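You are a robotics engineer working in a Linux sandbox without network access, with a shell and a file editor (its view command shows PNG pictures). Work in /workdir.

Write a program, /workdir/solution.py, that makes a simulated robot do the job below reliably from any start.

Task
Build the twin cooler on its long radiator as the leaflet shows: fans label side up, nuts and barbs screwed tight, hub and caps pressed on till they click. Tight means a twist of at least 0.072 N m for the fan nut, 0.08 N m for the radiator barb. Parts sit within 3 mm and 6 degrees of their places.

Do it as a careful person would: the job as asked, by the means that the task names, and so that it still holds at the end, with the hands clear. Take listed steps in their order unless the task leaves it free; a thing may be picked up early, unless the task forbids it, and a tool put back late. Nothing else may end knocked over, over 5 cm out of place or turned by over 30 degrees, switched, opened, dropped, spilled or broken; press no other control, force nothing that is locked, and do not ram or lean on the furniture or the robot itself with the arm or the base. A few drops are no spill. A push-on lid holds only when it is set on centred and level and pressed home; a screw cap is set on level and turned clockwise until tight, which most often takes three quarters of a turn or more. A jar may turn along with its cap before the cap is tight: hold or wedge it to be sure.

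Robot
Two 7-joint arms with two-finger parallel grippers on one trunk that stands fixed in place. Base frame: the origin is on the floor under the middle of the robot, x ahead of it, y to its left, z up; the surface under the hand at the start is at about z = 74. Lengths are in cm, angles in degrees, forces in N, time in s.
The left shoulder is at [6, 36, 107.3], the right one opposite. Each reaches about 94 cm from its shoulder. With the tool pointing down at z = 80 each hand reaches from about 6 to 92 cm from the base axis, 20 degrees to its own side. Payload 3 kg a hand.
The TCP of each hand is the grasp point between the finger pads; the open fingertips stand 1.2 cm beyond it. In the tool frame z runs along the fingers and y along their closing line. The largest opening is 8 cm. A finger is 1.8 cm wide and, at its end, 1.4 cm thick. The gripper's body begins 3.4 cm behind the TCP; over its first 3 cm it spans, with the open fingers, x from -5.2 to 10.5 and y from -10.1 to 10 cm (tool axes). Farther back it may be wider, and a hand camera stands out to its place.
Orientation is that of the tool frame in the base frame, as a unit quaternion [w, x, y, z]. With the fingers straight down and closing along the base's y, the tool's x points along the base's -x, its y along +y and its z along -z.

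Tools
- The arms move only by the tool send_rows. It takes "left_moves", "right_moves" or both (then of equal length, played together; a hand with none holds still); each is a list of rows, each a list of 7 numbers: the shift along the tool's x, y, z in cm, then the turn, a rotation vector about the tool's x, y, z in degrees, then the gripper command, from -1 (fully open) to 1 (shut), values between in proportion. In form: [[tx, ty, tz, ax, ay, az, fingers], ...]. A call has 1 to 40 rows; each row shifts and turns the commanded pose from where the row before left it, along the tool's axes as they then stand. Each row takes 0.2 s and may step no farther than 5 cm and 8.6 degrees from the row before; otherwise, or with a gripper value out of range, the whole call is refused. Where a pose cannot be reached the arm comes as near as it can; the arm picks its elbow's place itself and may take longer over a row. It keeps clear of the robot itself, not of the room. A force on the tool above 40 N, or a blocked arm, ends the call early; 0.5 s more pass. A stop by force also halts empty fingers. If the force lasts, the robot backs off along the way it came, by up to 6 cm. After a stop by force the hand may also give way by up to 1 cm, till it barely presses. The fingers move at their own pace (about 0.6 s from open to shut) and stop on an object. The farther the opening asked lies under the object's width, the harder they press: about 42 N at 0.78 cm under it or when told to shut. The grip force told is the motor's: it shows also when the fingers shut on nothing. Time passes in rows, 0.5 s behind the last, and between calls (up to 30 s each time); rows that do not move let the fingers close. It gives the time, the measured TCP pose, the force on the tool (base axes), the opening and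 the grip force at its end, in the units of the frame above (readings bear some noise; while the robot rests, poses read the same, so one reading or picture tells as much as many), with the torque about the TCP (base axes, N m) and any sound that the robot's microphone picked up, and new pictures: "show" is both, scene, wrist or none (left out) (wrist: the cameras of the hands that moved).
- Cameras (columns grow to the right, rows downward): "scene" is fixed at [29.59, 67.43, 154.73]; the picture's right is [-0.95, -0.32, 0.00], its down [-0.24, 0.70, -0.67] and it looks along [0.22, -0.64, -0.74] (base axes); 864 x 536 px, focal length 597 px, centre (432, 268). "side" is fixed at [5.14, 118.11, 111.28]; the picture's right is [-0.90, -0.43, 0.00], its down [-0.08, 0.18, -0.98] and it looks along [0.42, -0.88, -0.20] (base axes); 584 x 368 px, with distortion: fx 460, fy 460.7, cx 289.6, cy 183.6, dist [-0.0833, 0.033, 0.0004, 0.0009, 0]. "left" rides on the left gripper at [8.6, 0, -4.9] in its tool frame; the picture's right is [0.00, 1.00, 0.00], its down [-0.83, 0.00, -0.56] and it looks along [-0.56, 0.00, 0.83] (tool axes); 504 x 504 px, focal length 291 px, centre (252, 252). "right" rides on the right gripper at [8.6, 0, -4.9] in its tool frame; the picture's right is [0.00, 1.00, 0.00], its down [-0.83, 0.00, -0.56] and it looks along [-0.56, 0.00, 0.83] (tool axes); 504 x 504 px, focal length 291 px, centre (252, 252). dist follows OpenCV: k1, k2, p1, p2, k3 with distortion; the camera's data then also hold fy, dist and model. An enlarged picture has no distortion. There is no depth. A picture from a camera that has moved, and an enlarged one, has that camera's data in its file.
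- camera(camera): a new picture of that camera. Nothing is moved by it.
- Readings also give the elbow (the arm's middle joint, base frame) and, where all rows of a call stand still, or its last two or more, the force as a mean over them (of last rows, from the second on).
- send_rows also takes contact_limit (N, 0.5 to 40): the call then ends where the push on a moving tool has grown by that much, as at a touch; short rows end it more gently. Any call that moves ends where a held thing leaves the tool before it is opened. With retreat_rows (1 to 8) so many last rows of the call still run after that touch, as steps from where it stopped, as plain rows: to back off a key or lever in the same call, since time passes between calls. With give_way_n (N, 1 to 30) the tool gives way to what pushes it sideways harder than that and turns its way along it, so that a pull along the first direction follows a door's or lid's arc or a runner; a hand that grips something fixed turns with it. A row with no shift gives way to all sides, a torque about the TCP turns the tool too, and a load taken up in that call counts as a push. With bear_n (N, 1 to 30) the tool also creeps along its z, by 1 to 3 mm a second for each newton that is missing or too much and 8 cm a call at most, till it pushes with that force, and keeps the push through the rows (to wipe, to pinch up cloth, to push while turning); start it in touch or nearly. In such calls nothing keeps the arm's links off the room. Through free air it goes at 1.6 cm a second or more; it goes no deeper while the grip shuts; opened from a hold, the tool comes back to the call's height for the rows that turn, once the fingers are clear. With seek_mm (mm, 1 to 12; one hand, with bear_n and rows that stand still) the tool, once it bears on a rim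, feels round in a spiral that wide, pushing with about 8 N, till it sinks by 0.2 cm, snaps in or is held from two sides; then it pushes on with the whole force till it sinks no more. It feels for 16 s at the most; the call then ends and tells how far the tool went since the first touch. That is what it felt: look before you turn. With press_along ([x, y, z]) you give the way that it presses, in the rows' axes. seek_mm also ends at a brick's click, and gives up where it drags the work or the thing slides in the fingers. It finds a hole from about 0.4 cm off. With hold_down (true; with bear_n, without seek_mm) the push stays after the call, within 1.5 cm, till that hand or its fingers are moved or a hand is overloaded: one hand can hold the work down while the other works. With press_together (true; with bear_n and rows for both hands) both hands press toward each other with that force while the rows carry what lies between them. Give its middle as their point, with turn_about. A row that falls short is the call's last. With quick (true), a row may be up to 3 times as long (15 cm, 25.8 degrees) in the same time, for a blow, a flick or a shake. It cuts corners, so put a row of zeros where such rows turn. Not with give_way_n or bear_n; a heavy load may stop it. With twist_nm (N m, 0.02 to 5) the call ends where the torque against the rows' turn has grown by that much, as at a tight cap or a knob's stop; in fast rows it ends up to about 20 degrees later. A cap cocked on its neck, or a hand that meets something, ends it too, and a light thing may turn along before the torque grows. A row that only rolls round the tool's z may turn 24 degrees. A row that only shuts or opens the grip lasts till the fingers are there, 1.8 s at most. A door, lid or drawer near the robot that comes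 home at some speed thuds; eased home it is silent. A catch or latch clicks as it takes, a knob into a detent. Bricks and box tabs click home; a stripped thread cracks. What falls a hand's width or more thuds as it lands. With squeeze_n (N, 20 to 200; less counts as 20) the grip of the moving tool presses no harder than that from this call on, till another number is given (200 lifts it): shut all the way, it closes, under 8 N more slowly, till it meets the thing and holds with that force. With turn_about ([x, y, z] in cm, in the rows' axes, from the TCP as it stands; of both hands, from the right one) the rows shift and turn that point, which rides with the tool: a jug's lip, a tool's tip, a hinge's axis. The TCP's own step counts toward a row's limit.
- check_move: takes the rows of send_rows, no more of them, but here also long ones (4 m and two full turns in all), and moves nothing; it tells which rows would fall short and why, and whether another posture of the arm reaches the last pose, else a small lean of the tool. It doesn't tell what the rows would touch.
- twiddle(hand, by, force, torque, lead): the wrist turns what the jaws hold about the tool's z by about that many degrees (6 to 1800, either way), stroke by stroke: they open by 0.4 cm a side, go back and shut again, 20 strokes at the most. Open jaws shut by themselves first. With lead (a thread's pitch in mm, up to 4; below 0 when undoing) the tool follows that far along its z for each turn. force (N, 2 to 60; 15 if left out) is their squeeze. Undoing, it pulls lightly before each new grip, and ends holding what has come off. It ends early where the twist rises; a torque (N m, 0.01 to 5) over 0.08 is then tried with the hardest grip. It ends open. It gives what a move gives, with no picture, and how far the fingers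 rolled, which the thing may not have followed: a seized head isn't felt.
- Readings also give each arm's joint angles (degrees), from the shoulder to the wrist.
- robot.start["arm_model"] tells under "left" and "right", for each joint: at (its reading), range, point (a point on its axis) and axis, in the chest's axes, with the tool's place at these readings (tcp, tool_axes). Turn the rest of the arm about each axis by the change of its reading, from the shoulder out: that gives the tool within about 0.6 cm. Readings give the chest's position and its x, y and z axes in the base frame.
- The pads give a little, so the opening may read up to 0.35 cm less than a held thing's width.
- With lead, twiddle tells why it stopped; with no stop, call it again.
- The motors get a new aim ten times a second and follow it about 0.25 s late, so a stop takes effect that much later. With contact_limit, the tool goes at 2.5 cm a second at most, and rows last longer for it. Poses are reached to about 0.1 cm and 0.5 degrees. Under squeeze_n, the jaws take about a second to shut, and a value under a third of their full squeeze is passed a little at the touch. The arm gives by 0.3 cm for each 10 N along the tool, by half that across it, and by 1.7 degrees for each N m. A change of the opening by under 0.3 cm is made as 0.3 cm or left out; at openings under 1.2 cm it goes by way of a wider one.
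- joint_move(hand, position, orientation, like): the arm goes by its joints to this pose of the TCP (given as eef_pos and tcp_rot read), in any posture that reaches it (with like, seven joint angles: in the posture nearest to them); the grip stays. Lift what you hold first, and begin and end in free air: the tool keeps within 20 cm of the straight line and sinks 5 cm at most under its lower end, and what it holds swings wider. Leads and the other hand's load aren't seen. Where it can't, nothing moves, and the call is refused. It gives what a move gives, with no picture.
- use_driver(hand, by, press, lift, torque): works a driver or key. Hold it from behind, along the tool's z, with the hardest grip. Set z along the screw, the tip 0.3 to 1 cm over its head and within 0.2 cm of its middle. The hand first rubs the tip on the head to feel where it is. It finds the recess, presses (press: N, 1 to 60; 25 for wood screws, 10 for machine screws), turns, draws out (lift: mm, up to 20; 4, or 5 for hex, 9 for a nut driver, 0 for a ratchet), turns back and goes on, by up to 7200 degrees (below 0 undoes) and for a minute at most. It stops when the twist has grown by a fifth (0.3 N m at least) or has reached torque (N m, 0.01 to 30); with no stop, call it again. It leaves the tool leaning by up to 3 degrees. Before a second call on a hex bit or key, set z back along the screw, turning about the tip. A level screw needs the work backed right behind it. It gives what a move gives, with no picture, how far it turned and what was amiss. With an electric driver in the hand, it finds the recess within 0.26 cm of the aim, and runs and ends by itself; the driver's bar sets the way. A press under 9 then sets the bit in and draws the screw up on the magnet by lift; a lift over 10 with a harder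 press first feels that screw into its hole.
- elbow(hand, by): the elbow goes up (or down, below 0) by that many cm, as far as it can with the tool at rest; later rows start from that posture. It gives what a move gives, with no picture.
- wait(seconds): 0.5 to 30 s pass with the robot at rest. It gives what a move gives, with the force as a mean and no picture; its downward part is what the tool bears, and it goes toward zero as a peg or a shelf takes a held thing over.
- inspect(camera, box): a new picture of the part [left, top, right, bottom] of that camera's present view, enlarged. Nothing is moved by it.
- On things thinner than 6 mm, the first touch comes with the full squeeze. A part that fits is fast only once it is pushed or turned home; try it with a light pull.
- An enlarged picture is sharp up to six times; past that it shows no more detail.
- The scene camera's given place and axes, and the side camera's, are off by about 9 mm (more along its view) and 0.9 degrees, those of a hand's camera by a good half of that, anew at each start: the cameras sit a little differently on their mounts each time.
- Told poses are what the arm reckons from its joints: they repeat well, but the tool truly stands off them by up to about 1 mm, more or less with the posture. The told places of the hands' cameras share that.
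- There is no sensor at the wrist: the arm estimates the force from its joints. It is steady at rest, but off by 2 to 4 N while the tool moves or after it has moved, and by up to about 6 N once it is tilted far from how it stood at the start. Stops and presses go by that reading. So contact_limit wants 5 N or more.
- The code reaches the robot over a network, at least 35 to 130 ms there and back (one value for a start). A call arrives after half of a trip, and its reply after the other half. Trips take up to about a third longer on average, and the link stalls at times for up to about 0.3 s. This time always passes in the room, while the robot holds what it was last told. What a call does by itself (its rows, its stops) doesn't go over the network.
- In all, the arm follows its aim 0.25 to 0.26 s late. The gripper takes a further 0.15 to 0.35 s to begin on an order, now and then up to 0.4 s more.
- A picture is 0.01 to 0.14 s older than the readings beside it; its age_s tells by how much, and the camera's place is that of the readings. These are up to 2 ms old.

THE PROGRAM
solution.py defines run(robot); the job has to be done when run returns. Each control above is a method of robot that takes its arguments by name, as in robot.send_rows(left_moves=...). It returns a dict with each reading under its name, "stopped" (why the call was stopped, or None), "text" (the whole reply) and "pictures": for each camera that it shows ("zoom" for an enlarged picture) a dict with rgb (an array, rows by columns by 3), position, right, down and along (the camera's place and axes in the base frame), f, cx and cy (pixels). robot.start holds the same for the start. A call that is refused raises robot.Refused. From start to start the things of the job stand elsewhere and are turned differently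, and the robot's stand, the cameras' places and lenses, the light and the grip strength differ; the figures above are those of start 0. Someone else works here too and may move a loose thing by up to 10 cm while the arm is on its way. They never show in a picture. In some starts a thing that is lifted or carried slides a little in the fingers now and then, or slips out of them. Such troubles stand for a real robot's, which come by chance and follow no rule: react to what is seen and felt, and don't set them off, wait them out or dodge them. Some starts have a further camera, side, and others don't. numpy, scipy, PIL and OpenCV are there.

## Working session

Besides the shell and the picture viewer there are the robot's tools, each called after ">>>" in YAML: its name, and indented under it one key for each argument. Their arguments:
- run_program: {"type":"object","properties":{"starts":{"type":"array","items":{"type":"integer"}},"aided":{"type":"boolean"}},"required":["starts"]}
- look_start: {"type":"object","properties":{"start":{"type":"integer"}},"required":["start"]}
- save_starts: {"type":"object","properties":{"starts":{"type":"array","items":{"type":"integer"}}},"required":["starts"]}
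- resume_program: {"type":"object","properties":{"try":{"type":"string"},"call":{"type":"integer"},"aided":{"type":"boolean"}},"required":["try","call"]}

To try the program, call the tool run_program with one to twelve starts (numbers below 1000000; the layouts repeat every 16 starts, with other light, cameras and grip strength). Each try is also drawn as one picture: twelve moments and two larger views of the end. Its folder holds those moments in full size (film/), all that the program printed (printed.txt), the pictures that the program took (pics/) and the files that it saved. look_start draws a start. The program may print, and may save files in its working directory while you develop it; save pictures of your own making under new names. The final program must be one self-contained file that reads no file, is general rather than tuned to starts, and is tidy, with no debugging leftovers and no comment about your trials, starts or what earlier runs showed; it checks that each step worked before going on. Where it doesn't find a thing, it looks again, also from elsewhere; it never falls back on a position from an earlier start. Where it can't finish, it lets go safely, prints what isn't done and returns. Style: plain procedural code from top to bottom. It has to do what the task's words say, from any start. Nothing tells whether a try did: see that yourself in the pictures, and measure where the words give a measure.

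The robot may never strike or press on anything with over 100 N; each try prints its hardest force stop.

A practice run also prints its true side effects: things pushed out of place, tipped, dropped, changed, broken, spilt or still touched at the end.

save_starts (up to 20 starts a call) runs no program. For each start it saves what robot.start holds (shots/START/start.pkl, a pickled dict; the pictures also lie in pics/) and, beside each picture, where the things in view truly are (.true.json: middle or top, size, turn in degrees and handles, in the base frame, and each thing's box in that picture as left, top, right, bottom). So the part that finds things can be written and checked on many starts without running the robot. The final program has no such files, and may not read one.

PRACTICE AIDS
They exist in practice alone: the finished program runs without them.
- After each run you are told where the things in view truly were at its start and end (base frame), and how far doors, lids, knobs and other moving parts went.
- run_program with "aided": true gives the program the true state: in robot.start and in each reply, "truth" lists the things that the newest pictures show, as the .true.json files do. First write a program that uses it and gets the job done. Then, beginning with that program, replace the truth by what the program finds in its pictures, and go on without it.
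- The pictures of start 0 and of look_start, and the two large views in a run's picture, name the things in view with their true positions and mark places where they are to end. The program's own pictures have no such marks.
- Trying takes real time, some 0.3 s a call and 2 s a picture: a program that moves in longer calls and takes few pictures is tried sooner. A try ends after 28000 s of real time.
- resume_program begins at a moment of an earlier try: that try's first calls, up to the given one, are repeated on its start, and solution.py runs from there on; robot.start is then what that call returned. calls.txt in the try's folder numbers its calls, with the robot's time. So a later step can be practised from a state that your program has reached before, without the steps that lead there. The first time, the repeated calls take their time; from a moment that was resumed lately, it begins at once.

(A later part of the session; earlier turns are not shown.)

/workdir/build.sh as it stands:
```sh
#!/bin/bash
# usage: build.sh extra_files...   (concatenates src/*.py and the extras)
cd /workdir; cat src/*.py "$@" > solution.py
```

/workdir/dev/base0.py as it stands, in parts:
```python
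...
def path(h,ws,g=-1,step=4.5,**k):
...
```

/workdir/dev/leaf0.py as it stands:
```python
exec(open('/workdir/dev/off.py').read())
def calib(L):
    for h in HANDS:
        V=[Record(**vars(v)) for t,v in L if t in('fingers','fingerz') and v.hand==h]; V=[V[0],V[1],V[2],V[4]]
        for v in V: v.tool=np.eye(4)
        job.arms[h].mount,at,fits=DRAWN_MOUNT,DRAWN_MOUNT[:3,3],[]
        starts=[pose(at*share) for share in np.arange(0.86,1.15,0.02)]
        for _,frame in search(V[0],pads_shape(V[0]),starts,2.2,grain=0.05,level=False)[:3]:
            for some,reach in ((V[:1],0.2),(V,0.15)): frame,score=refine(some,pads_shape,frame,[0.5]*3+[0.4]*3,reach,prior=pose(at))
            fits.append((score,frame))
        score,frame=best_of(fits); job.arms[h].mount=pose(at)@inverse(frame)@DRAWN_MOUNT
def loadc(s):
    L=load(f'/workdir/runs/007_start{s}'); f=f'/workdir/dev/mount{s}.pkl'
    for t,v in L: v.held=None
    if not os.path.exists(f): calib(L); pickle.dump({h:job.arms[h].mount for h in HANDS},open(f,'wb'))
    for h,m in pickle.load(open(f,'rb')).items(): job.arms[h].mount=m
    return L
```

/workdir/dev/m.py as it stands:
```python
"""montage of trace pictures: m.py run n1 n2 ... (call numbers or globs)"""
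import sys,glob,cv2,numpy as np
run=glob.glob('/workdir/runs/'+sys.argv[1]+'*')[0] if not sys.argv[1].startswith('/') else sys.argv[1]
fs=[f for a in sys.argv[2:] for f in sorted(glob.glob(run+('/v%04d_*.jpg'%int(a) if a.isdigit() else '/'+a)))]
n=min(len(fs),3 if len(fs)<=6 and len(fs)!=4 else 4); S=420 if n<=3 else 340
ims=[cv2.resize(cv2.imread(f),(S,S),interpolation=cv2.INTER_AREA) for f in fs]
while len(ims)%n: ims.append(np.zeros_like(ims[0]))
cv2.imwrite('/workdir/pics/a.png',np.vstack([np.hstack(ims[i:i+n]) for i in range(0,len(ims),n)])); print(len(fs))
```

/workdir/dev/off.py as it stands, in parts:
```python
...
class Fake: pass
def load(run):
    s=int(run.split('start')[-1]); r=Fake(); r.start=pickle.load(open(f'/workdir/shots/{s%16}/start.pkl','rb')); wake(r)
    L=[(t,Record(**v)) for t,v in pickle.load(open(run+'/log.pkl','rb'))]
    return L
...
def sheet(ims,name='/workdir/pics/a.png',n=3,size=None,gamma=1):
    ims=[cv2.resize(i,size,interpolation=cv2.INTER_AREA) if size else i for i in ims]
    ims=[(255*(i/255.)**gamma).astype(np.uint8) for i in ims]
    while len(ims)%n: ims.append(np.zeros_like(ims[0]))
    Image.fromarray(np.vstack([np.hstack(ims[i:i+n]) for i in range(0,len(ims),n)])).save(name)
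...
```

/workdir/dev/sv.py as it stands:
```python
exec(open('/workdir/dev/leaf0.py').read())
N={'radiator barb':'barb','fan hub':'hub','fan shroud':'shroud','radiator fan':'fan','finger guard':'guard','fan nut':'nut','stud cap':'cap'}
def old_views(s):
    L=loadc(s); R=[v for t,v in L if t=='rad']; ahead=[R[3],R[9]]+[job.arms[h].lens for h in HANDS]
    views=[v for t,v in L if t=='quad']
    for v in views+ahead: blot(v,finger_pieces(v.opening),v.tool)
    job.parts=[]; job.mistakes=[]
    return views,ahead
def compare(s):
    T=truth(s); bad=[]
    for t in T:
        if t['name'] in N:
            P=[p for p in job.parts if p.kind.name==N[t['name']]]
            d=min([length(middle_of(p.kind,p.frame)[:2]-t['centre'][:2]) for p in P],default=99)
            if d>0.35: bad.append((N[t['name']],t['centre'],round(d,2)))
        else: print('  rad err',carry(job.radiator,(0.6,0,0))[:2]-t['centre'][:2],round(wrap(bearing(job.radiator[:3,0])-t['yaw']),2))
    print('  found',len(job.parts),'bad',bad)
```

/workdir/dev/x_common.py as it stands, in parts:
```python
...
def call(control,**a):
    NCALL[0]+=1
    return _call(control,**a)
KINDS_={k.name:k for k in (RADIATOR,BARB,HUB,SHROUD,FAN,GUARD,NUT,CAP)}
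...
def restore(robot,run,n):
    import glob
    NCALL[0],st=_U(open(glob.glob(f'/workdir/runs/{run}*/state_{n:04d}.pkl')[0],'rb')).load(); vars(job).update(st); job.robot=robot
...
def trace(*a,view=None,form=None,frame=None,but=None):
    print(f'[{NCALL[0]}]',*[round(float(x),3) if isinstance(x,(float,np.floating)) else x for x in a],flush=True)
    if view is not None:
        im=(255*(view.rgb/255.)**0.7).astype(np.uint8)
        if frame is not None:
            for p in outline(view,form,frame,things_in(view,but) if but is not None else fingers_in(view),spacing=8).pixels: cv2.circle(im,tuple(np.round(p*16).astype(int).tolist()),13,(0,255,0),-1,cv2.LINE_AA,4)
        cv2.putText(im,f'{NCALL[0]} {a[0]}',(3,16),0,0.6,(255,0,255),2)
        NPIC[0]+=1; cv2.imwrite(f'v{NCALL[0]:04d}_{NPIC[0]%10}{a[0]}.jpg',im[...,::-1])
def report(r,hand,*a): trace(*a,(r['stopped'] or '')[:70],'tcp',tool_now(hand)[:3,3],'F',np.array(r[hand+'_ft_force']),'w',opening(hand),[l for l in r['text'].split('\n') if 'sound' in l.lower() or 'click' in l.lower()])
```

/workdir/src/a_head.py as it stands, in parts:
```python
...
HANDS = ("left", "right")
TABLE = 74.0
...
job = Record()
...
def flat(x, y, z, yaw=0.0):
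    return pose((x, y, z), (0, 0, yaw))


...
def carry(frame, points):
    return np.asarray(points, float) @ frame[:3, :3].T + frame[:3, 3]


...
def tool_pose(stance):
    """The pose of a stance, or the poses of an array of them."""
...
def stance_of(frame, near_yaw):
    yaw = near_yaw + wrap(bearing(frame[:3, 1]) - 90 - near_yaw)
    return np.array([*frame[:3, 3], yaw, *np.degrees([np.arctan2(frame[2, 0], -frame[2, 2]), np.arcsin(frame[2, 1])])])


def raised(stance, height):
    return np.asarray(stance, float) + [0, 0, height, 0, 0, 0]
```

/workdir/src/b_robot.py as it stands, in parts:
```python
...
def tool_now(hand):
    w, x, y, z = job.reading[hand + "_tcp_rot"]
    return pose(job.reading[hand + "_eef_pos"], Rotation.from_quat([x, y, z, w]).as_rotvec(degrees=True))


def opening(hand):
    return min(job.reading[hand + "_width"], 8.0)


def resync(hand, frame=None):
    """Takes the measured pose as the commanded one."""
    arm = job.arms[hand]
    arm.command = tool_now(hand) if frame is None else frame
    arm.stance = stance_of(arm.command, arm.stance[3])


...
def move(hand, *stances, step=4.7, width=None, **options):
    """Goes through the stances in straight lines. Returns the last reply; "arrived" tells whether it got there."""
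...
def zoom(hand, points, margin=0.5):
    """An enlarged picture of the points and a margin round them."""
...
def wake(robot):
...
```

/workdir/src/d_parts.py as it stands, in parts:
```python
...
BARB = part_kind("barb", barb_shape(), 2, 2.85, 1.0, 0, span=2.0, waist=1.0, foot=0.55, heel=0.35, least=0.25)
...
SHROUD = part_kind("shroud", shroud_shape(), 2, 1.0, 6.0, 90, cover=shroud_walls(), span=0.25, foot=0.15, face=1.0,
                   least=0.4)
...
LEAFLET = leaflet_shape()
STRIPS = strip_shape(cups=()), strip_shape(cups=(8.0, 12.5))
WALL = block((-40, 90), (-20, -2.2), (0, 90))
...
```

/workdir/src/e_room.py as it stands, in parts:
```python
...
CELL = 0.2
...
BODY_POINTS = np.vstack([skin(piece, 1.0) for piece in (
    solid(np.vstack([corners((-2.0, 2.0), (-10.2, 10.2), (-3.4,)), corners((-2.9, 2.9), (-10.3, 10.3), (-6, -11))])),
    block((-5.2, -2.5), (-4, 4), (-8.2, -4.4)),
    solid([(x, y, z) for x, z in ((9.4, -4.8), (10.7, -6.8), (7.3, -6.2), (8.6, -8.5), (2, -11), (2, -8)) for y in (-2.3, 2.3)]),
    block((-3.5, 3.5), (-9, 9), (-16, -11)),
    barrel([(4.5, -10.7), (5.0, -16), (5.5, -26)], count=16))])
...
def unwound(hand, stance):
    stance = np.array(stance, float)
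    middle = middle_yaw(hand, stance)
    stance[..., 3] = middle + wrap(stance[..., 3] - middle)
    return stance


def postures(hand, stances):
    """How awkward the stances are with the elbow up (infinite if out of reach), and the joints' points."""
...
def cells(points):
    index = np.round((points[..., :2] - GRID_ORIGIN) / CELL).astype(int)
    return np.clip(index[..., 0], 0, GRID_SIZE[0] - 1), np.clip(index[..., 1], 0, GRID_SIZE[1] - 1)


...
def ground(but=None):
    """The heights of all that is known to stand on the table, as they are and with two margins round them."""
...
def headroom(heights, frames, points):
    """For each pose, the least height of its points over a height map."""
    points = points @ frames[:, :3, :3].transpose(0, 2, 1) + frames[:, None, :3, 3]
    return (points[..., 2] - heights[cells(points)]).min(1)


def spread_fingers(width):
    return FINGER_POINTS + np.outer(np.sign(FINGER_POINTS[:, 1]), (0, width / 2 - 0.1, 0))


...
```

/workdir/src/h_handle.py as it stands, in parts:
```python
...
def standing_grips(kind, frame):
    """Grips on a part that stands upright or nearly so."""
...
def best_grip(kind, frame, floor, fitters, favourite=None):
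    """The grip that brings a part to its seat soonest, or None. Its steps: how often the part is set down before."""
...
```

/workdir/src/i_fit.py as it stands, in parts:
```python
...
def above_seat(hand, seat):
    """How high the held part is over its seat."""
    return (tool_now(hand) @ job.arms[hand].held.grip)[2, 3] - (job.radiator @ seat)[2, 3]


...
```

```bash
cd /workdir && head -60 runs/013_start1/printed.txt; ls runs/013_start1
```

```text
[0] checkpoint fit
[64] radiator fits [0.453 0.622 0.622 0.589 1.066 1.067 1.067 0.446 0.252 0.273 0.184 0.182 0.162 0.206 0.206 0.254]
[64] leaflet 0.286 [ 81.936 -21.11   73.958   0.      0.      3.   ] [ 82.702 -21.847  73.885   0.026   0.038   4.184]
[64] corner 1.286 [ 38.187 -62.859  74.      0.      0.      0.   ]
[64] strip 0.55 [ 60.585 -49.943  74.017   0.165  -0.05    0.073]
[64] strip 0.719 [60.517 22.992 73.91  -0.097 -0.129  0.114]
[64]   cand fan [ 65.  -38.6] 0.999 0.788 0.016
[64]   cand fan [66.2 12.2] 0.921 0.742 0.011
[64]   cand shroud [45.2 -7.2] 0.707 0.512 0.045
[64]   cand shroud [ 50.8 -21.6] 0.701 0.523 0.014
[64]   cand shroud [ 64.4 -51. ] 0.224 0.134 0.006
[64]   cand shroud [ 65.8 -39.8] 0.209 0.482 0.027
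[64]   cand shroud [ 55.2 -32.4] 0.18 0.189 0.009
[64]   cand guard [ 50.  -36.8] 0.859 0.438 0.015
[64]   cand guard [50.  9.] 0.657 0.469 0.011
[64]   cand guard [75.2 14. ] 0.6 0.086 0.002
[64]   cand guard [47.8 28. ] 0.575 0.038 0.001
[64]   cand guard [64.8 29. ] 0.554 0.026 0.002
[64]   cand hub [88.2 19.4] 0.983 0.73 90.006
[64]   cand hub [88.8 17.8] 0.778 0.423 89.999
[64]   cand hub [87.6 21. ] 0.658 0.353 89.998
[64]   cand hub [87.  18.2] 0.254 0.728 90.006
[64]   cand cap [ 55.  -53.2] 0.996 0.505 89.998
[64]   cand cap [ 40.  -30.6] 0.994 0.58 89.997
[64]   cand cap [ 74.4 -33.6] 0.983 0.542 90.003
[64]   cand cap [ 43.2 -49.6] 0.968 0.606 89.999
[64]   cand nut [41.2 18.8] 0.993 0.627 0.009
[64]   cand nut [75.4 14. ] 0.989 0.596 0.003
[64]   cand nut [65.  29.4] 0.973 0.672 0.005
[64]   cand nut [47.6 28.2] 0.973 0.647 0.005
[64]   cand nut [ 68.4 -45.4] 0.146 0.294 90.006
[64]   cand nut [ 63. -57.] 0.145 0.243 90.003
[64]   cand barb [ 53.8 -57.6] 0.838 0.272 90.005
[64]   cand barb [ 63.6 -57.4] 0.787 0.39 89.998
[64]   cand barb [83.2 60. ] 0.432 0.169 89.998
[64]   cand barb [82.8 52.4] 0.43 0.177 90.001
[64]   cand barb [83.2 55. ] 0.428 0.161 90.0
[72] ends 0.499 0.27
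[72] study barb 0.499 [ 64.634 -57.712  75.01 ] 89.964
[72] study barb 0.499 [ 64.634 -57.712  75.01 ] 89.964
[72] plan barb ['right'] right ('right', 'shift', np.int64(2), np.float64(7.94))
[76] hover shift [ 63.222 -57.91   75.331 -82.014   0.      0.   ] 0.631 [ 0.053  0.025  0.037  0.057  0.024 -0.337]
[79] shut 2.78 2.85 [-0.04   0.01  -0.075]
[81] grip barb 0.869 [ 0.078 -0.023 -0.024  0.69   0.896  1.325] 89.302
[82] SETBACK there is no room to set the barb down
there is no room to set the barb down
[83] checkpoint fit
[90] ends 0.55 0.338
[90] study barb 0.55 [ 52.924 -57.363  75.038] 90.001
[90] study barb 0.55 [ 52.924 -57.363  75.038] 90.001
[90] plan barb ['right'] right ('right', 'shift', np.int64(2), np.float64(10.73))
[94] hover shift [ 54.253 -57.95   75.895  54.921  45.      0.   ] 0.627 [  0.043  -0.029   0.017   0.041  -0.019 -31.198]
[97] shut 2.76 2.85 [-0.025  0.036 -0.048]
[99] grip barb 0.819 [ 0.015  0.006 -0.006  1.095 -0.069  1.813] 87.925
[104] grip barb 0.567 [-0.367 -0.014  0.242  0.09   0.83  -0.787] 90.519
[105] set [ 46.351 -44.01   76.213   0.     44.929   2.092] False [-0.4, 0.5, 1.7] 90.594
[115] ends 0.529 0.339
[115] study barb 0.529 [ 46.002 -42.478  74.916] 89.997
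[115] study barb 0.529 [ 46.002 -42.478  74.916] 89.997
[115] plan barb ['right'] right ('right', 'turn', np.int64(1), np.float64(3.79))
calls.txt
film
film.png
pics
printed.txt
solution.py
state_0000.pkl
state_0083.pkl
state_0166.pkl
survey_0064.pkl
v0072_1study.jpg
v0072_2study.jpg
v0076_3hover.jpg
v0081_4grip.jpg
v0090_5study.jpg
v0090_6study.jpg
v0094_7hover.jpg
v0099_8grip.jpg
v0104_9grip.jpg
v0115_0study.jpg
v0115_1study.jpg
v0119_2hover.jpg
v0124_3grip.jpg
v0129_4grip.jpg
v0140_5study.jpg
v0140_6study.jpg
v0144_7hover.jpg
v0149_8grip.jpg
v0153_9grip.jpg
v0158_0radiator.jpg
v0160_1grip.jpg
v0165_2radiator.jpg
```

View /workdir/runs/013_start1/film.png

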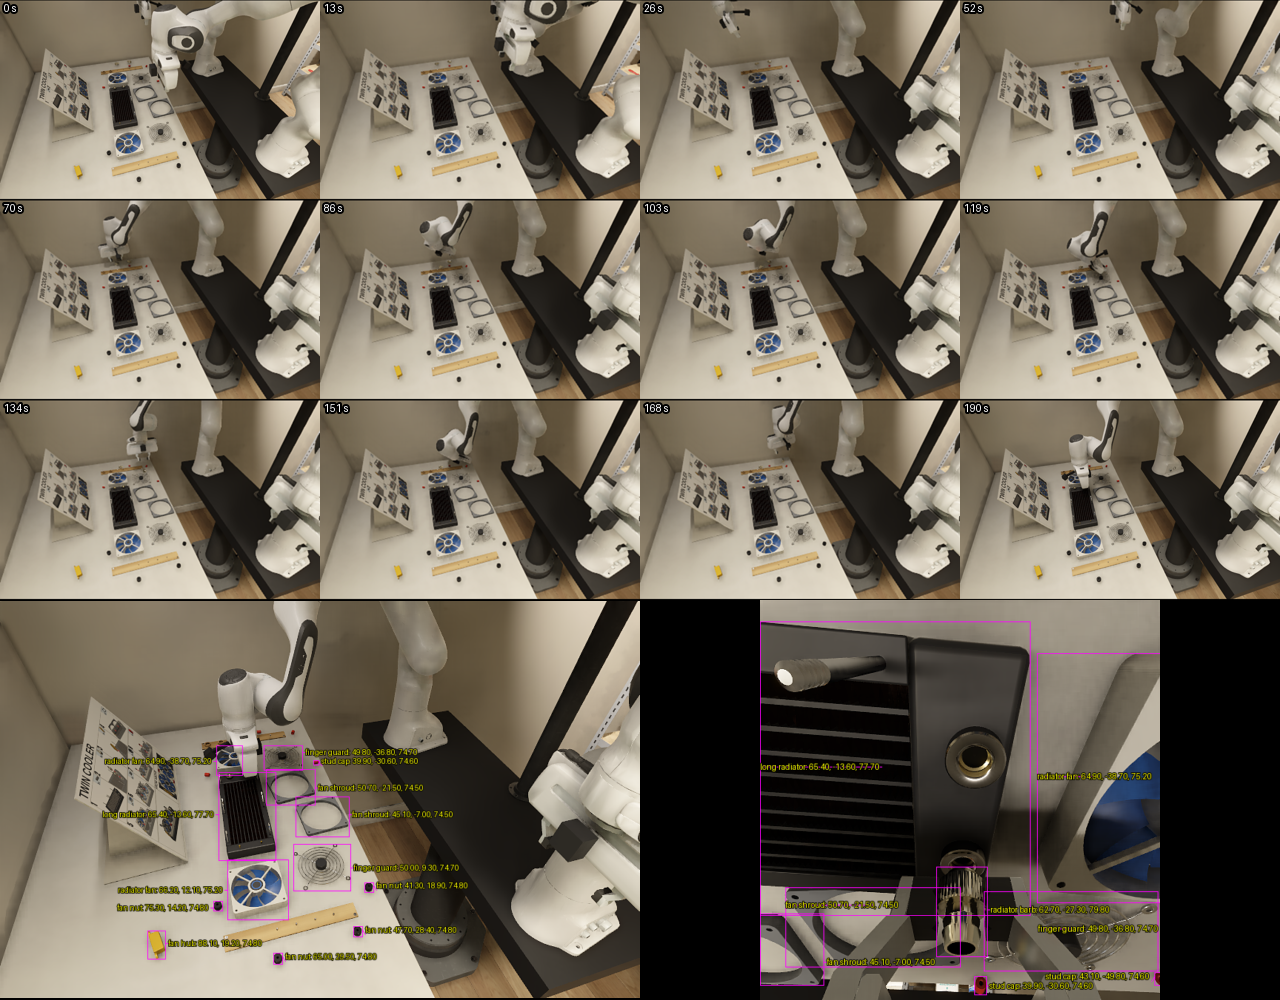

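```bash
cd /workdir && cat > dev/e1.py <<'EOF'
def run(robot):
    restore(robot,'013',166); m=job.more; hand,way,stance=m['hand'],m['way'],m['stance']
    print(stance, way.arc, job.reading[hand+'_joint angles'])
    r=move(hand,raised(stance,0.7)); report(r,hand,'near',above_seat(hand,way.seat))
    r=move(hand,raised(stance,-0.4),contact_limit=6); report(r,hand,'down',above_seat(hand,way.seat))
    trace('down',view=zoom(hand,carry(job.radiator@way.seat,BARB.hull),1.0))
    r=call('twiddle',hand=hand,by=90,force=15,torque=0.12,lead=1.3); print(r['text']); print(stance_of(tool_now(hand),stance[3]))
    trace('tw',view=zoom(hand,carry(job.radiator@way.seat,BARB.hull),1.0))
    r=call('twiddle',hand=hand,by=720,force=15,torque=0.12,lead=1.3); print(r['text']); print(stance_of(tool_now(hand),stance[3]))
    trace('tw',view=zoom(hand,carry(job.radiator@way.seat,BARB.hull),1.0))
EOF
./build.sh dev/x_common.py dev/e1.py
```

```text
(no output)
```

>>> resume_program:
  try: "013_start1"
  call: 166

```text
start 1: the program ran to its end; ended at 241 s after 7 calls; force stops 0; side effects: none; picture: runs/014_start1/film.png
truly, at the start (base frame, cm): long radiator middle [65.4, -13.6, 77.7], turned -91.0 degrees; fan shroud middle [45.1, -7.0, 74.5], turned 93.0 degrees; radiator fan middle [66.2, 12.1, 75.2], turned -90.0 degrees; finger guard middle [50.0, 9.3, 74.7], turned -91.0 degrees; fan shroud middle [50.7, -21.5, 74.5], turned -83.0 degrees; radiator fan middle [64.9, -38.7, 75.2], turned -94.0 degrees; finger guard middle [49.8, -36.8, 74.7], turned -95.0 degrees; radiator barb middle [63.2, -58.0, 75.0], turned -82.0 degrees; radiator barb middle [54.0, -58.2, 75.0], turned -35.0 degrees; fan hub middle [88.1, 19.2, 74.8], turned 16.0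 degrees; fan nut middle [65.0, 29.5, 74.8], turned -113.0 degrees; fan nut middle [41.3, 18.9, 74.8], turned -179.0 degrees; fan nut middle [47.7, 28.4, 74.8], turned -170.0 degrees; fan nut middle [75.3, 14.2, 74.8], turned 104.0 degrees; stud cap middle [39.9, -30.6, 74.6], turned 180.0 degrees; stud cap middle [54.8, -53.2, 74.6], turned 169.0 degrees
truly, at the end (base frame, cm): long radiator middle [65.3, -13.6, 77.7], turned -91.0 degrees; fan shroud middle [45.1, -7.0, 74.5], turned 93.0 degrees; radiator fan middle [66.2, 12.1, 75.2], turned -90.0 degrees; finger guard middle [50.0, 9.3, 74.7], turned -91.0 degrees; fan shroud middle [50.7, -21.5, 74.5], turned -83.0 degrees; radiator fan middle [64.9, -38.7, 75.2], turned -94.0 degrees; finger guard middle [49.8, -36.8, 74.7], turned -95.0 degrees; radiator barb middle [61.0, -52.8, 75.0], turned -82.0 degrees; radiator barb middle [62.4, -27.4, 78.8], turned -162.0 degrees; fan hub middle [88.1, 19.2, 74.8], turned 16.0 degrees; fan nut middle [65.0, 29.5, 74.8], turned -113.0 degrees; fan nut middle [41.3, 18.9, 74.8], turned -179.0 degrees; fan nut middle [47.7, 28.4, 74.8], turned -170.0 degrees; fan nut middle [75.3, 14.2, 74.8], turned 104.0 degrees; stud cap middle [39.9, -30.6, 74.6], turned 180.0 degrees; stud cap middle [54.8, -53.2, 74.6], turned 169.0 degrees
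[ 62.508 -27.24   78.905 183.073   0.539  -0.322] 120 [-15.8, 32.6, 23.1, 121.2, -24.2, 29.8, -157.9]
[167] near 0.695  tcp [ 62.65 -27.25  79.6 ] F [-0.8  0.2  0.2] w 1.82 []
[168] not arrived right stopped in row 1 (right hand): the force on the tool changed by as much as was asked; the commanded pose now lies on the row's line, as far along as the tool got [ 0.138  0.033 -0.794  0.229  0.278  0.093] [1.0, 0.7, 0.1] False
[168] down 0.395 stopped in row 1 (right hand): the force on the tool changed by as muc tcp [ 62.64 -27.27  79.3 ] F [1.  0.7 0.1] w 1.82 []
[169] down
time: 198.8
left_eef_pos: [26.13, 44.09, 110.04]
left_tcp_rot: [0.001, 0.001, 1.0, 0.0]
left_ft_force: [0.3, 3.1, 2.6]
left_mean force: [-0.04, 3.08, 2.68]
left_wrist_torque: [-0.3, 0.05, -0.1]
left_width: 8.0
left_gripper_force: 0.1
left_joint angles: [15.6, -76.2, -25.9, 162.7, -25.2, 91.7, 8.0]
left_elbow: [-20.9, 47.31, 121.98]
right_eef_pos: [62.71, -27.23, 79.26]
right_tcp_rot: [-0.007, 0.724, -0.69, 0.0]
right_ft_force: [0.5, 0.4, -1.3]
right_mean force: [0.23, 0.43, -0.72]
right_wrist_torque: [-0.07, 0.07, -0.01]
right_width: 2.98
right_gripper_force: 0.2
right_joint angles: [-2.6, 31.6, 10.6, 121.4, -11.1, 27.3, -76.6]
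right_elbow: [29.52, -35.6, 130.01]
chest position: [0.01, 0.0, 107.3]
chest axes: [[1.0, 0.0, 0.0], [0.0, 1.0, 0.0], [0.0, 0.0, 1.0]]
fingers rolled: 90.0
strokes: 2
[ 62.71  -27.23   79.26   92.752  -0.553  -0.581]
[171] tw
time: 241.1
left_eef_pos: [26.15, 44.07, 110.04]
left_tcp_rot: [0.001, 0.002, 1.0, 0.0]
left_ft_force: [0.8, 3.1, 2.8]
left_mean force: [0.83, 3.11, 2.8]
left_wrist_torque: [-0.34, 0.06, -0.09]
left_width: 8.0
left_gripper_force: 0.1
left_joint angles: [15.6, -76.1, -25.9, 162.7, -25.1, 91.6, 7.9]
left_elbow: [-20.91, 47.2, 122.1]
right_eef_pos: [62.4, -27.34, 79.03]
right_tcp_rot: [0.005, 0.691, 0.722, 0.006]
right_ft_force: [-0.4, 0.0, 0.1]
right_mean force: [-0.66, -0.13, 0.26]
right_wrist_torque: [0.01, 0.03, 0.13]
right_width: 2.98
right_gripper_force: 0.1
right_joint angles: [29.7, 33.0, -19.4, 121.6, 22.6, 28.0, 80.7]
right_elbow: [28.01, -26.59, 129.62]
chest position: [0.01, 0.0, 107.3]
chest axes: [[1.0, 0.0, 0.0], [0.0, 1.0, 0.0], [0.0, 0.0, 1.0]]
fingers rolled: 720.0
strokes: 5
[ 62.4   -27.34   79.03  272.513   0.062   0.893]
[173] tw
```

```bash
cd /workdir; python3 dev/m.py 014 169 171 173
```

```text
3
```

View /workdir/pics/a.png

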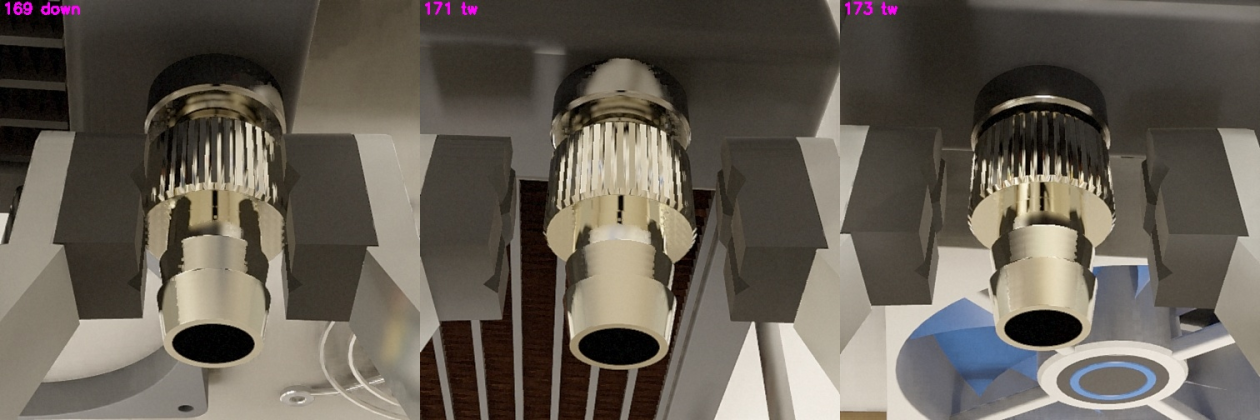

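View /workdir/runs/014_start1/film.png

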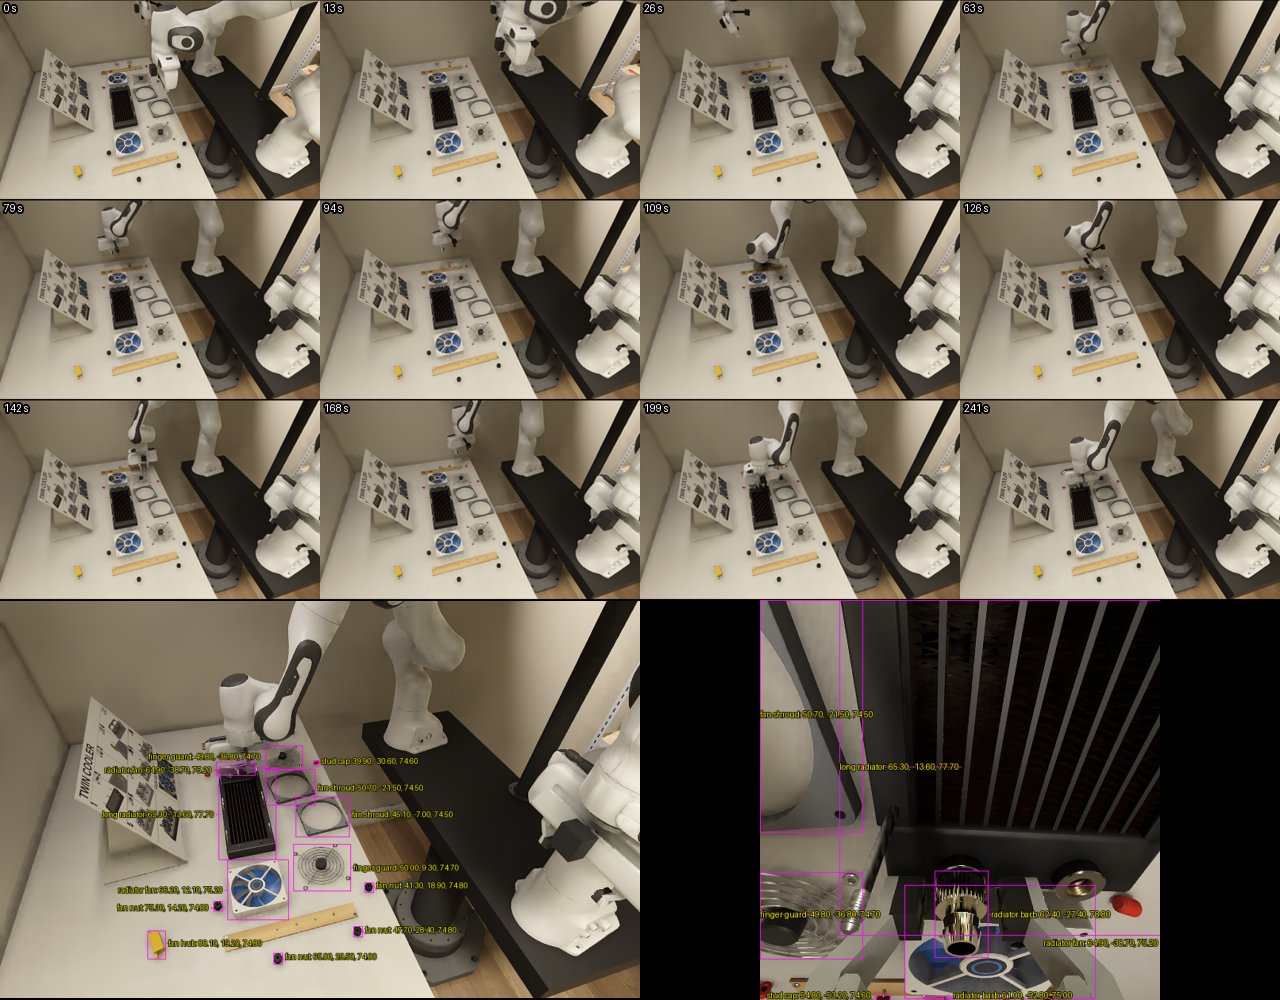

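```bash
cd /workdir && cat >> dev/x_common.py <<'EOF'

def extra(r): return [l for l in r['text'].split('\n') if not l.startswith(('left_','right_','chest'))]
EOF
cat > dev/e1.py <<'EOF'
def run(robot):
    restore(robot,'013',166); m=job.more; hand,way,stance=m['hand'],m['way'],m['stance']; arm=job.arms[hand]
    r=move(hand,raised(stance,-0.4),contact_limit=6); report(r,hand,'down',above_seat(hand,way.seat))
    for i in range(16):
        t0=time.time()
        r=call('twiddle',hand=hand,by=120,force=15,torque=0.12,lead=1.3); resync(hand); arm.fingers=1-opening(hand)/4
        print(i,round(time.time()-t0,1),r['stopped'],extra(r),arm.stance,r[hand+'_wrist_torque'],r[hand+'_ft_force'])
        if r['stopped']: break
        move(hand,arm.stance*[1,1,1,0,0,0]+stance*[0,0,0,1,1,1])
    print([k for k in r if not k.startswith(('left','right'))])
    trace('tw',view=zoom(hand,carry(job.radiator@way.seat,BARB.hull),1.0))
    for T in (0.12,0.2,0.3,0.5):
        move(hand,arm.stance*[1,1,1,0,0,0]+stance*[0,0,0,1,1,1])
        r=call('twiddle',hand=hand,by=120,force=15,torque=T,lead=1.3); resync(hand); arm.fingers=1-opening(hand)/4
        print(T,r['stopped'],extra(r),arm.stance,r[hand+'_wrist_torque'],r[hand+'_ft_force'])
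EOF
./build.sh dev/x_common.py dev/e1.py
```

```text
(no output)
```

>>> resume_program:
  try: "013_start1"
  call: 166

```text
start 1: the program ran to its end; ended at 355 s after 27 calls; force stops 0; side effects: none; picture: runs/015_start1/film.png
truly, at the start (base frame, cm): long radiator middle [65.4, -13.6, 77.7], turned -91.0 degrees; fan shroud middle [45.1, -7.0, 74.5], turned 93.0 degrees; radiator fan middle [66.2, 12.1, 75.2], turned -90.0 degrees; finger guard middle [50.0, 9.3, 74.7], turned -91.0 degrees; fan shroud middle [50.7, -21.5, 74.5], turned -83.0 degrees; radiator fan middle [64.9, -38.7, 75.2], turned -94.0 degrees; finger guard middle [49.8, -36.8, 74.7], turned -95.0 degrees; radiator barb middle [63.2, -58.0, 75.0], turned -82.0 degrees; radiator barb middle [54.0, -58.2, 75.0], turned -35.0 degrees; fan hub middle [88.1, 19.2, 74.8], turned 16.0 degrees; fan nut middle [65.0, 29.5, 74.8], turned -113.0 degrees; fan nut middle [41.3, 18.9, 74.8], turned -179.0 degrees; fan nut middle [47.7, 28.4, 74.8], turned -170.0 degrees; fan nut middle [75.3, 14.2, 74.8], turned 104.0 degrees; stud cap middle [39.9, -30.6, 74.6], turned 180.0 degrees; stud cap middle [54.8, -53.2, 74.6], turned 169.0 degrees
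truly, at the end (base frame, cm): long radiator middle [65.6, -13.5, 77.7], turned -91.0 degrees; fan shroud middle [45.1, -7.0, 74.5], turned 93.0 degrees; radiator fan middle [66.2, 12.1, 75.2], turned -90.0 degrees; finger guard middle [50.0, 9.3, 74.7], turned -91.0 degrees; fan shroud middle [50.7, -21.5, 74.5], turned -83.0 degrees; radiator fan middle [64.9, -38.7, 75.2], turned -94.0 degrees; finger guard middle [49.8, -36.8, 74.7], turned -95.0 degrees; radiator barb middle [62.7, -27.2, 78.7], turned -73.0 degrees; fan hub middle [88.1, 19.2, 74.8], turned 16.0 degrees; fan nut middle [65.0, 29.5, 74.8], turned -113.0 degrees; fan nut middle [41.3, 18.9, 74.8], turned -179.0 degrees; fan nut middle [47.7, 28.4, 74.8], turned -170.0 degrees; fan nut middle [75.3, 14.2, 74.8], turned 104.0 degrees; stud cap middle [39.9, -30.6, 74.6], turned 180.0 degrees; stud cap middle [74.3, -33.6, 74.6], turned 158.0 degrees; leaflet middle [92.2, -20.9, 87.3], turned -86.0 degrees
d by as muc tcp [ 62.65 -27.28  79.31] F [-0.4  0.3  0.7] w 1.82 []
0 12.5 None ['time: 198.5', 'fingers rolled: 120.0', 'strokes: 2'] [ 62.7   -27.21   79.28   63.025  -0.526  -0.457] [-0.12, 0.08, 0.13] [-0.3, -0.3, -0.3]
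1 13.1 None ['time: 210.6', 'fingers rolled: 120.0', 'strokes: 2'] [ 62.66  -27.28   79.22   62.672  -0.745  -0.319] [-0.21, 0.34, 0.05] [1.0, 0.4, -0.6]
2 12.6 None ['time: 222.9', 'fingers rolled: 120.0', 'strokes: 2'] [ 62.68  -27.27   79.17   63.027  -0.51   -0.044] [-0.05, 0.25, 0.07] [0.7, -0.4, 1.1]
3 13.2 None ['time: 235.1', 'fingers rolled: 120.0', 'strokes: 2'] [ 62.68  -27.25   79.14   62.929  -0.271  -0.435] [-0.35, -0.02, -0.05] [-0.4, 1.3, -0.5]
4 12.3 None ['time: 247.2', 'fingers rolled: 120.0', 'strokes: 2'] [ 62.72  -27.22   79.11   63.183  -0.586  -0.36 ] [-0.06, 0.01, 0.23] [0.0, 0.2, 0.8]
5 13.7 None ['time: 258.8', 'fingers rolled: 120.0', 'strokes: 2'] [ 62.67  -27.3    79.08   62.928  -0.744  -0.321] [-0.04, 0.13, 0.15] [1.6, -0.3, -0.1]
6 11.7 None ['time: 270.9', 'fingers rolled: 120.0', 'strokes: 2'] [ 62.73  -27.24   79.05   63.341  -0.488  -0.301] [0.04, 0.1, 0.0] [-0.1, -0.3, 0.0]
7 11.4 None ['time: 282.6', 'fingers rolled: 120.0', 'strokes: 2'] [ 62.72  -27.21   78.98   63.086  -0.548  -0.202] [-0.05, 0.07, 0.12] [-0.3, -0.6, -0.6]
8 22.2 the twist at the wrist rose to the torque asked for ['time: 301.9', 'fingers rolled: 83.0', 'strokes: 3', 'stopped: the twist at the wrist rose to the torque asked for'] [ 62.73  -27.13   78.93   67.569  -0.413  -0.414] [0.05, 0.07, 0.19] [0.4, 0.5, -0.5]
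['stopped', 'text', 'time', 'chest position', 'chest axes', 'fingers rolled', 'strokes', 'pictures']
[185] tw
0.12 the twist at the wrist rose to the torque asked for ['time: 317.7', 'fingers rolled: 1.0', 'strokes: 2', 'stopped: the twist at the wrist rose to the torque asked for'] [ 62.69  -27.17   78.94  177.365   0.57   -0.128] [-0.04, 0.19, 0.15] [0.5, 1.3, -0.8]
0.2 the twist at the wrist rose to the torque asked for ['time: 330.6', 'fingers rolled: 2.0', 'strokes: 2', 'stopped: the twist at the wrist rose to the torque asked for'] [ 62.7   -27.21   78.97  177.709   0.458  -0.009] [0.11, -0.07, 0.11] [0.3, -0.9, 0.0]
0.3 None ['time: 341.6', 'fingers rolled: 120.0', 'strokes: 2'] [ 62.7   -27.2    78.96   62.769  -0.625  -0.515] [0.01, 0.25, 0.15] [0.5, -0.2, 0.2]
0.5 None ['time: 354.9', 'fingers rolled: 120.0', 'strokes: 2'] [ 62.61  -27.29   78.95   63.086  -0.548  -0.202] [-0.02, 0.22, 0.16] [-0.3, 0.2, 1.2]
```

```bash
cd /workdir && cat > dev/rm.py <<'EOF'
exec(open('/workdir/dev/sv.py').read())
def room(s):
    r=Fake(); r.start=pickle.load(open(f'/workdir/shots/{s%16}/start.pkl','rb')); wake(r)
    job.radiator,job.corner,F,P=pickle.load(open(f'/workdir/dev/room{s}.pkl','rb'))
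    if s in (11,13) and not os.path.exists(f'/workdir/dev/room{s}.new'): job.radiator=job.radiator@flat(1.2,0,0,180)
    job.fixtures=[([WALL],F[0]),(LEAFLET.solids,F[1])]+[(STRIPS[int(f[1,3]<job.radiator[1,3])].solids,f) for f in F[2:]]
    job.parts=[Record(kind=KINDS_[n],frame=f,seat=None,grip=None,sure=False) for n,f in P]
def why(hand,st,width,floor):
    fr=tool_pose(st[None]); aw,j=postures(hand,st[None])
    return 'B%.1f F%.2f A%.1f'%(headroom(floor.wide,fr,BODY_POINTS)[0],headroom(floor.near,fr,spread_fingers(width))[0],aw[0])
def planmap(floor,marks=(),box=(25,100,-70,55),k=1):
    i0,j0=cells(np.array([box[0],box[2]],float)); i1,j1=cells(np.array([box[1],box[3]],float))
    h=floor.bare[i0:i1,j0:j1]-TABLE; im=np.dstack([255-np.clip(70*np.sqrt(h)+40*(h>0.01),0,255)]*3).astype(np.uint8)
    im=cv2.resize(im,None,fx=k,fy=k,interpolation=cv2.INTER_NEAREST)
    for p in marks: cv2.circle(im,(int((p[1]-box[2])/CELL*k),int((p[0]-box[0])/CELL*k)),12,(255,0,0),1)
    return im[::-1,::-1].copy()
EOF
cat > /tmp/t2.py <<'EOF'
exec(open('/workdir/dev/rm.py').read())
ims=[]
for s in (0,3,9,11,12,13):
    room(s); ims.append(planmap(ground()))
    for p in job.parts:
        if p.kind is SHROUD:
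            fl=ground(p)
            if best_grip(SHROUD,p.frame,fl,HANDS): print(s,'ok',p.frame[:2,3]); continue
            print(s,p.frame[:2,3])
            for c in standing_grips(SHROUD,p.frame):
                if c.use=='fit': print('   ',c.stance[:4].round(),*[why(h,unwound(h,c.stance),c.width,fl) for h in HANDS],sep=' | ')
            break
sheet(ims,n=2)
EOF
python3 /tmp/t2.py
```

```text
0 [44.332  0.356]
    | [ 45.   6.  75. 177.] | B3.2 F-0.01 A0.4 | B3.2 F-0.01 A0.1
    | [45.  6. 75. -3.] | B3.2 F-0.01 A0.4 | B3.2 F-0.01 A0.1
    | [ 39.   1.  75. -93.] | B3.0 F-0.02 A0.4 | B3.0 F-0.02 Ainf
    | [39.  1. 75. 87.] | B3.0 F-0.02 Ainf | B3.0 F-0.02 A0.4
    | [44. -5. 75. -3.] | B3.6 F-1.01 A0.1 | B3.6 F-1.01 A0.4
    | [ 44.  -5.  75. 177.] | B3.6 F-1.01 A0.1 | B3.6 F-1.01 A0.4
    | [50.  0. 75. 87.] | B-0.8 F-0.01 Ainf | B-0.8 F-0.01 A0.1
    | [ 50.   0.  75. -93.] | B-0.6 F-0.01 A0.1 | B-0.6 F-0.01 Ainf
3 [37.647  3.282]
    | [ 38.   9.  75. 177.] | B3.4 F-0.08 A0.8 | B3.4 F-0.08 A0.2
    | [38.  9. 75. -3.] | B3.4 F-0.08 A0.8 | B3.4 F-0.08 A0.2
    | [ 32.   4.  75. -93.] | B4.5 F-0.09 A0.8 | B4.5 F-0.09 Ainf
    | [32.  4. 75. 87.] | B4.5 F-0.09 Ainf | B4.5 F-0.09 A0.5
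    | [37. -2. 75. -3.] | B3.8 F-0.08 A0.4 | B3.8 F-0.08 A0.6
    | [ 37.  -2.  75. 177.] | B3.8 F-0.08 A0.4 | B3.8 F-0.08 A0.6
    | [43.  3. 75. 87.] | B-1.4 F-0.08 Ainf | B-1.4 F-0.08 A0.2
    | [ 43.   3.  75. -93.] | B-1.3 F-0.08 A0.4 | B-1.3 F-0.08 Ainf
9 [49.841  4.055]
    | [ 50.  10.  75. 179.] | B3.2 F-0.02 A0.3 | B3.2 F-0.02 A0.0
    | [50. 10. 75. -1.] | B3.2 F-0.02 A0.3 | B3.2 F-0.02 A0.0
    | [ 44.   4.  75. -91.] | B4.6 F-0.02 A0.4 | B4.6 F-0.02 Ainf
    | [44.  4. 75. 89.] | B4.6 F-0.02 Ainf | B4.6 F-0.02 A0.1
    | [50. -2. 75. -1.] | B3.7 F-0.03 A0.0 | B3.7 F-0.03 A0.1
    | [ 50.  -2.  75. 179.] | B3.7 F-0.03 A0.0 | B3.7 F-0.03 A0.1
    | [55.  4. 75. 89.] | B1.7 F-0.02 Ainf | B1.7 F-0.02 A0.0
    | [ 55.   4.  75. -91.] | B1.7 F-0.02 A0.0 | B1.7 F-0.02 Ainf
11 ok [48.83   6.172]
11 [ 49.934 -11.646]
    | [ 56. -11.  75.  94.] | B-2.6 F-1.20 Ainf | B-2.6 F-1.20 A0.1
    | [ 56. -11.  75. -86.] | B-2.6 F-1.20 A0.0 | B-2.6 F-1.20 Ainf
    | [  50.   -6.   75. -176.] | B-1.3 F-0.02 A0.0 | B-1.3 F-0.02 A0.2
    | [50. -6. 75.  4.] | B3.6 F-0.02 A0.0 | B3.6 F-0.02 A0.2
    | [ 44. -12.  75. -86.] | B4.6 F-0.01 A0.0 | B4.6 F-0.01 Ainf
    | [ 44. -12.  75.  94.] | B4.6 F-0.01 Ainf | B4.6 F-0.01 A0.6
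    | [ 50. -17.  75.   4.] | B3.1 F0.00 A0.0 | B3.1 F0.00 A0.5
    | [  50.  -17.   75. -176.] | B2.4 F0.00 A0.0 | B2.4 F0.00 A0.5
12 ok [ 42.811 -13.12 ]
12 [ 42.843 -30.55 ]
    | [ 48. -28.  75. 112.] | B-2.6 F0.01 A0.9 | B-2.6 F0.01 A0.7
    | [ 48. -28.  75. -68.] | B-2.6 F0.01 A0.3 | B-2.6 F0.01 A0.7
    | [  41.  -25.   75. -158.] | B3.7 F0.00 A0.0 | B3.7 F0.00 A1.7
    | [ 41. -25.  75.  22.] | B3.7 F0.00 A0.0 | B3.7 F0.00 A1.4
    | [ 38. -33.  75. -68.] | B4.6 F0.01 A0.0 | B4.6 F0.01 A1.7
    | [ 38. -33.  75. 112.] | B4.6 F0.01 A0.3 | B4.6 F0.01 A1.7
    | [ 45. -36.  75.  22.] | B4.2 F0.01 Ainf | B4.2 F0.01 A1.1
    | [  45.  -36.   75. -158.] | B-0.1 F0.01 Ainf | B-0.1 F0.01 A2.1
13 ok [45.724  3.693]
13 [ 45.679 -12.519]
    | [ 46.  -7.  75. 174.] | B3.6 F-0.02 A0.0 | B3.6 F-0.02 A0.4
    | [46. -7. 75. -6.] | B3.6 F-0.02 A0.0 | B3.6 F-0.02 A0.4
    | [ 40. -12.  75. -96.] | B4.6 F-0.01 A0.0 | B4.6 F-0.01 Ainf
    | [ 40. -12.  75.  84.] | B4.6 F-0.01 Ainf | B4.6 F-0.01 A0.8
    | [ 45. -18.  75.  -6.] | B3.2 F-0.00 A0.0 | B3.2 F-0.00 A0.7
    | [ 45. -18.  75. 174.] | B3.2 F-0.00 A0.0 | B3.2 F-0.00 A0.7
    | [ 51. -13.  75.  84.] | B-2.7 F-0.01 Ainf | B-2.7 F-0.01 A0.3
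    | [ 51. -13.  75. -96.] | B-2.7 F-0.01 A0.0 | B-2.7 F-0.01 Ainf
```

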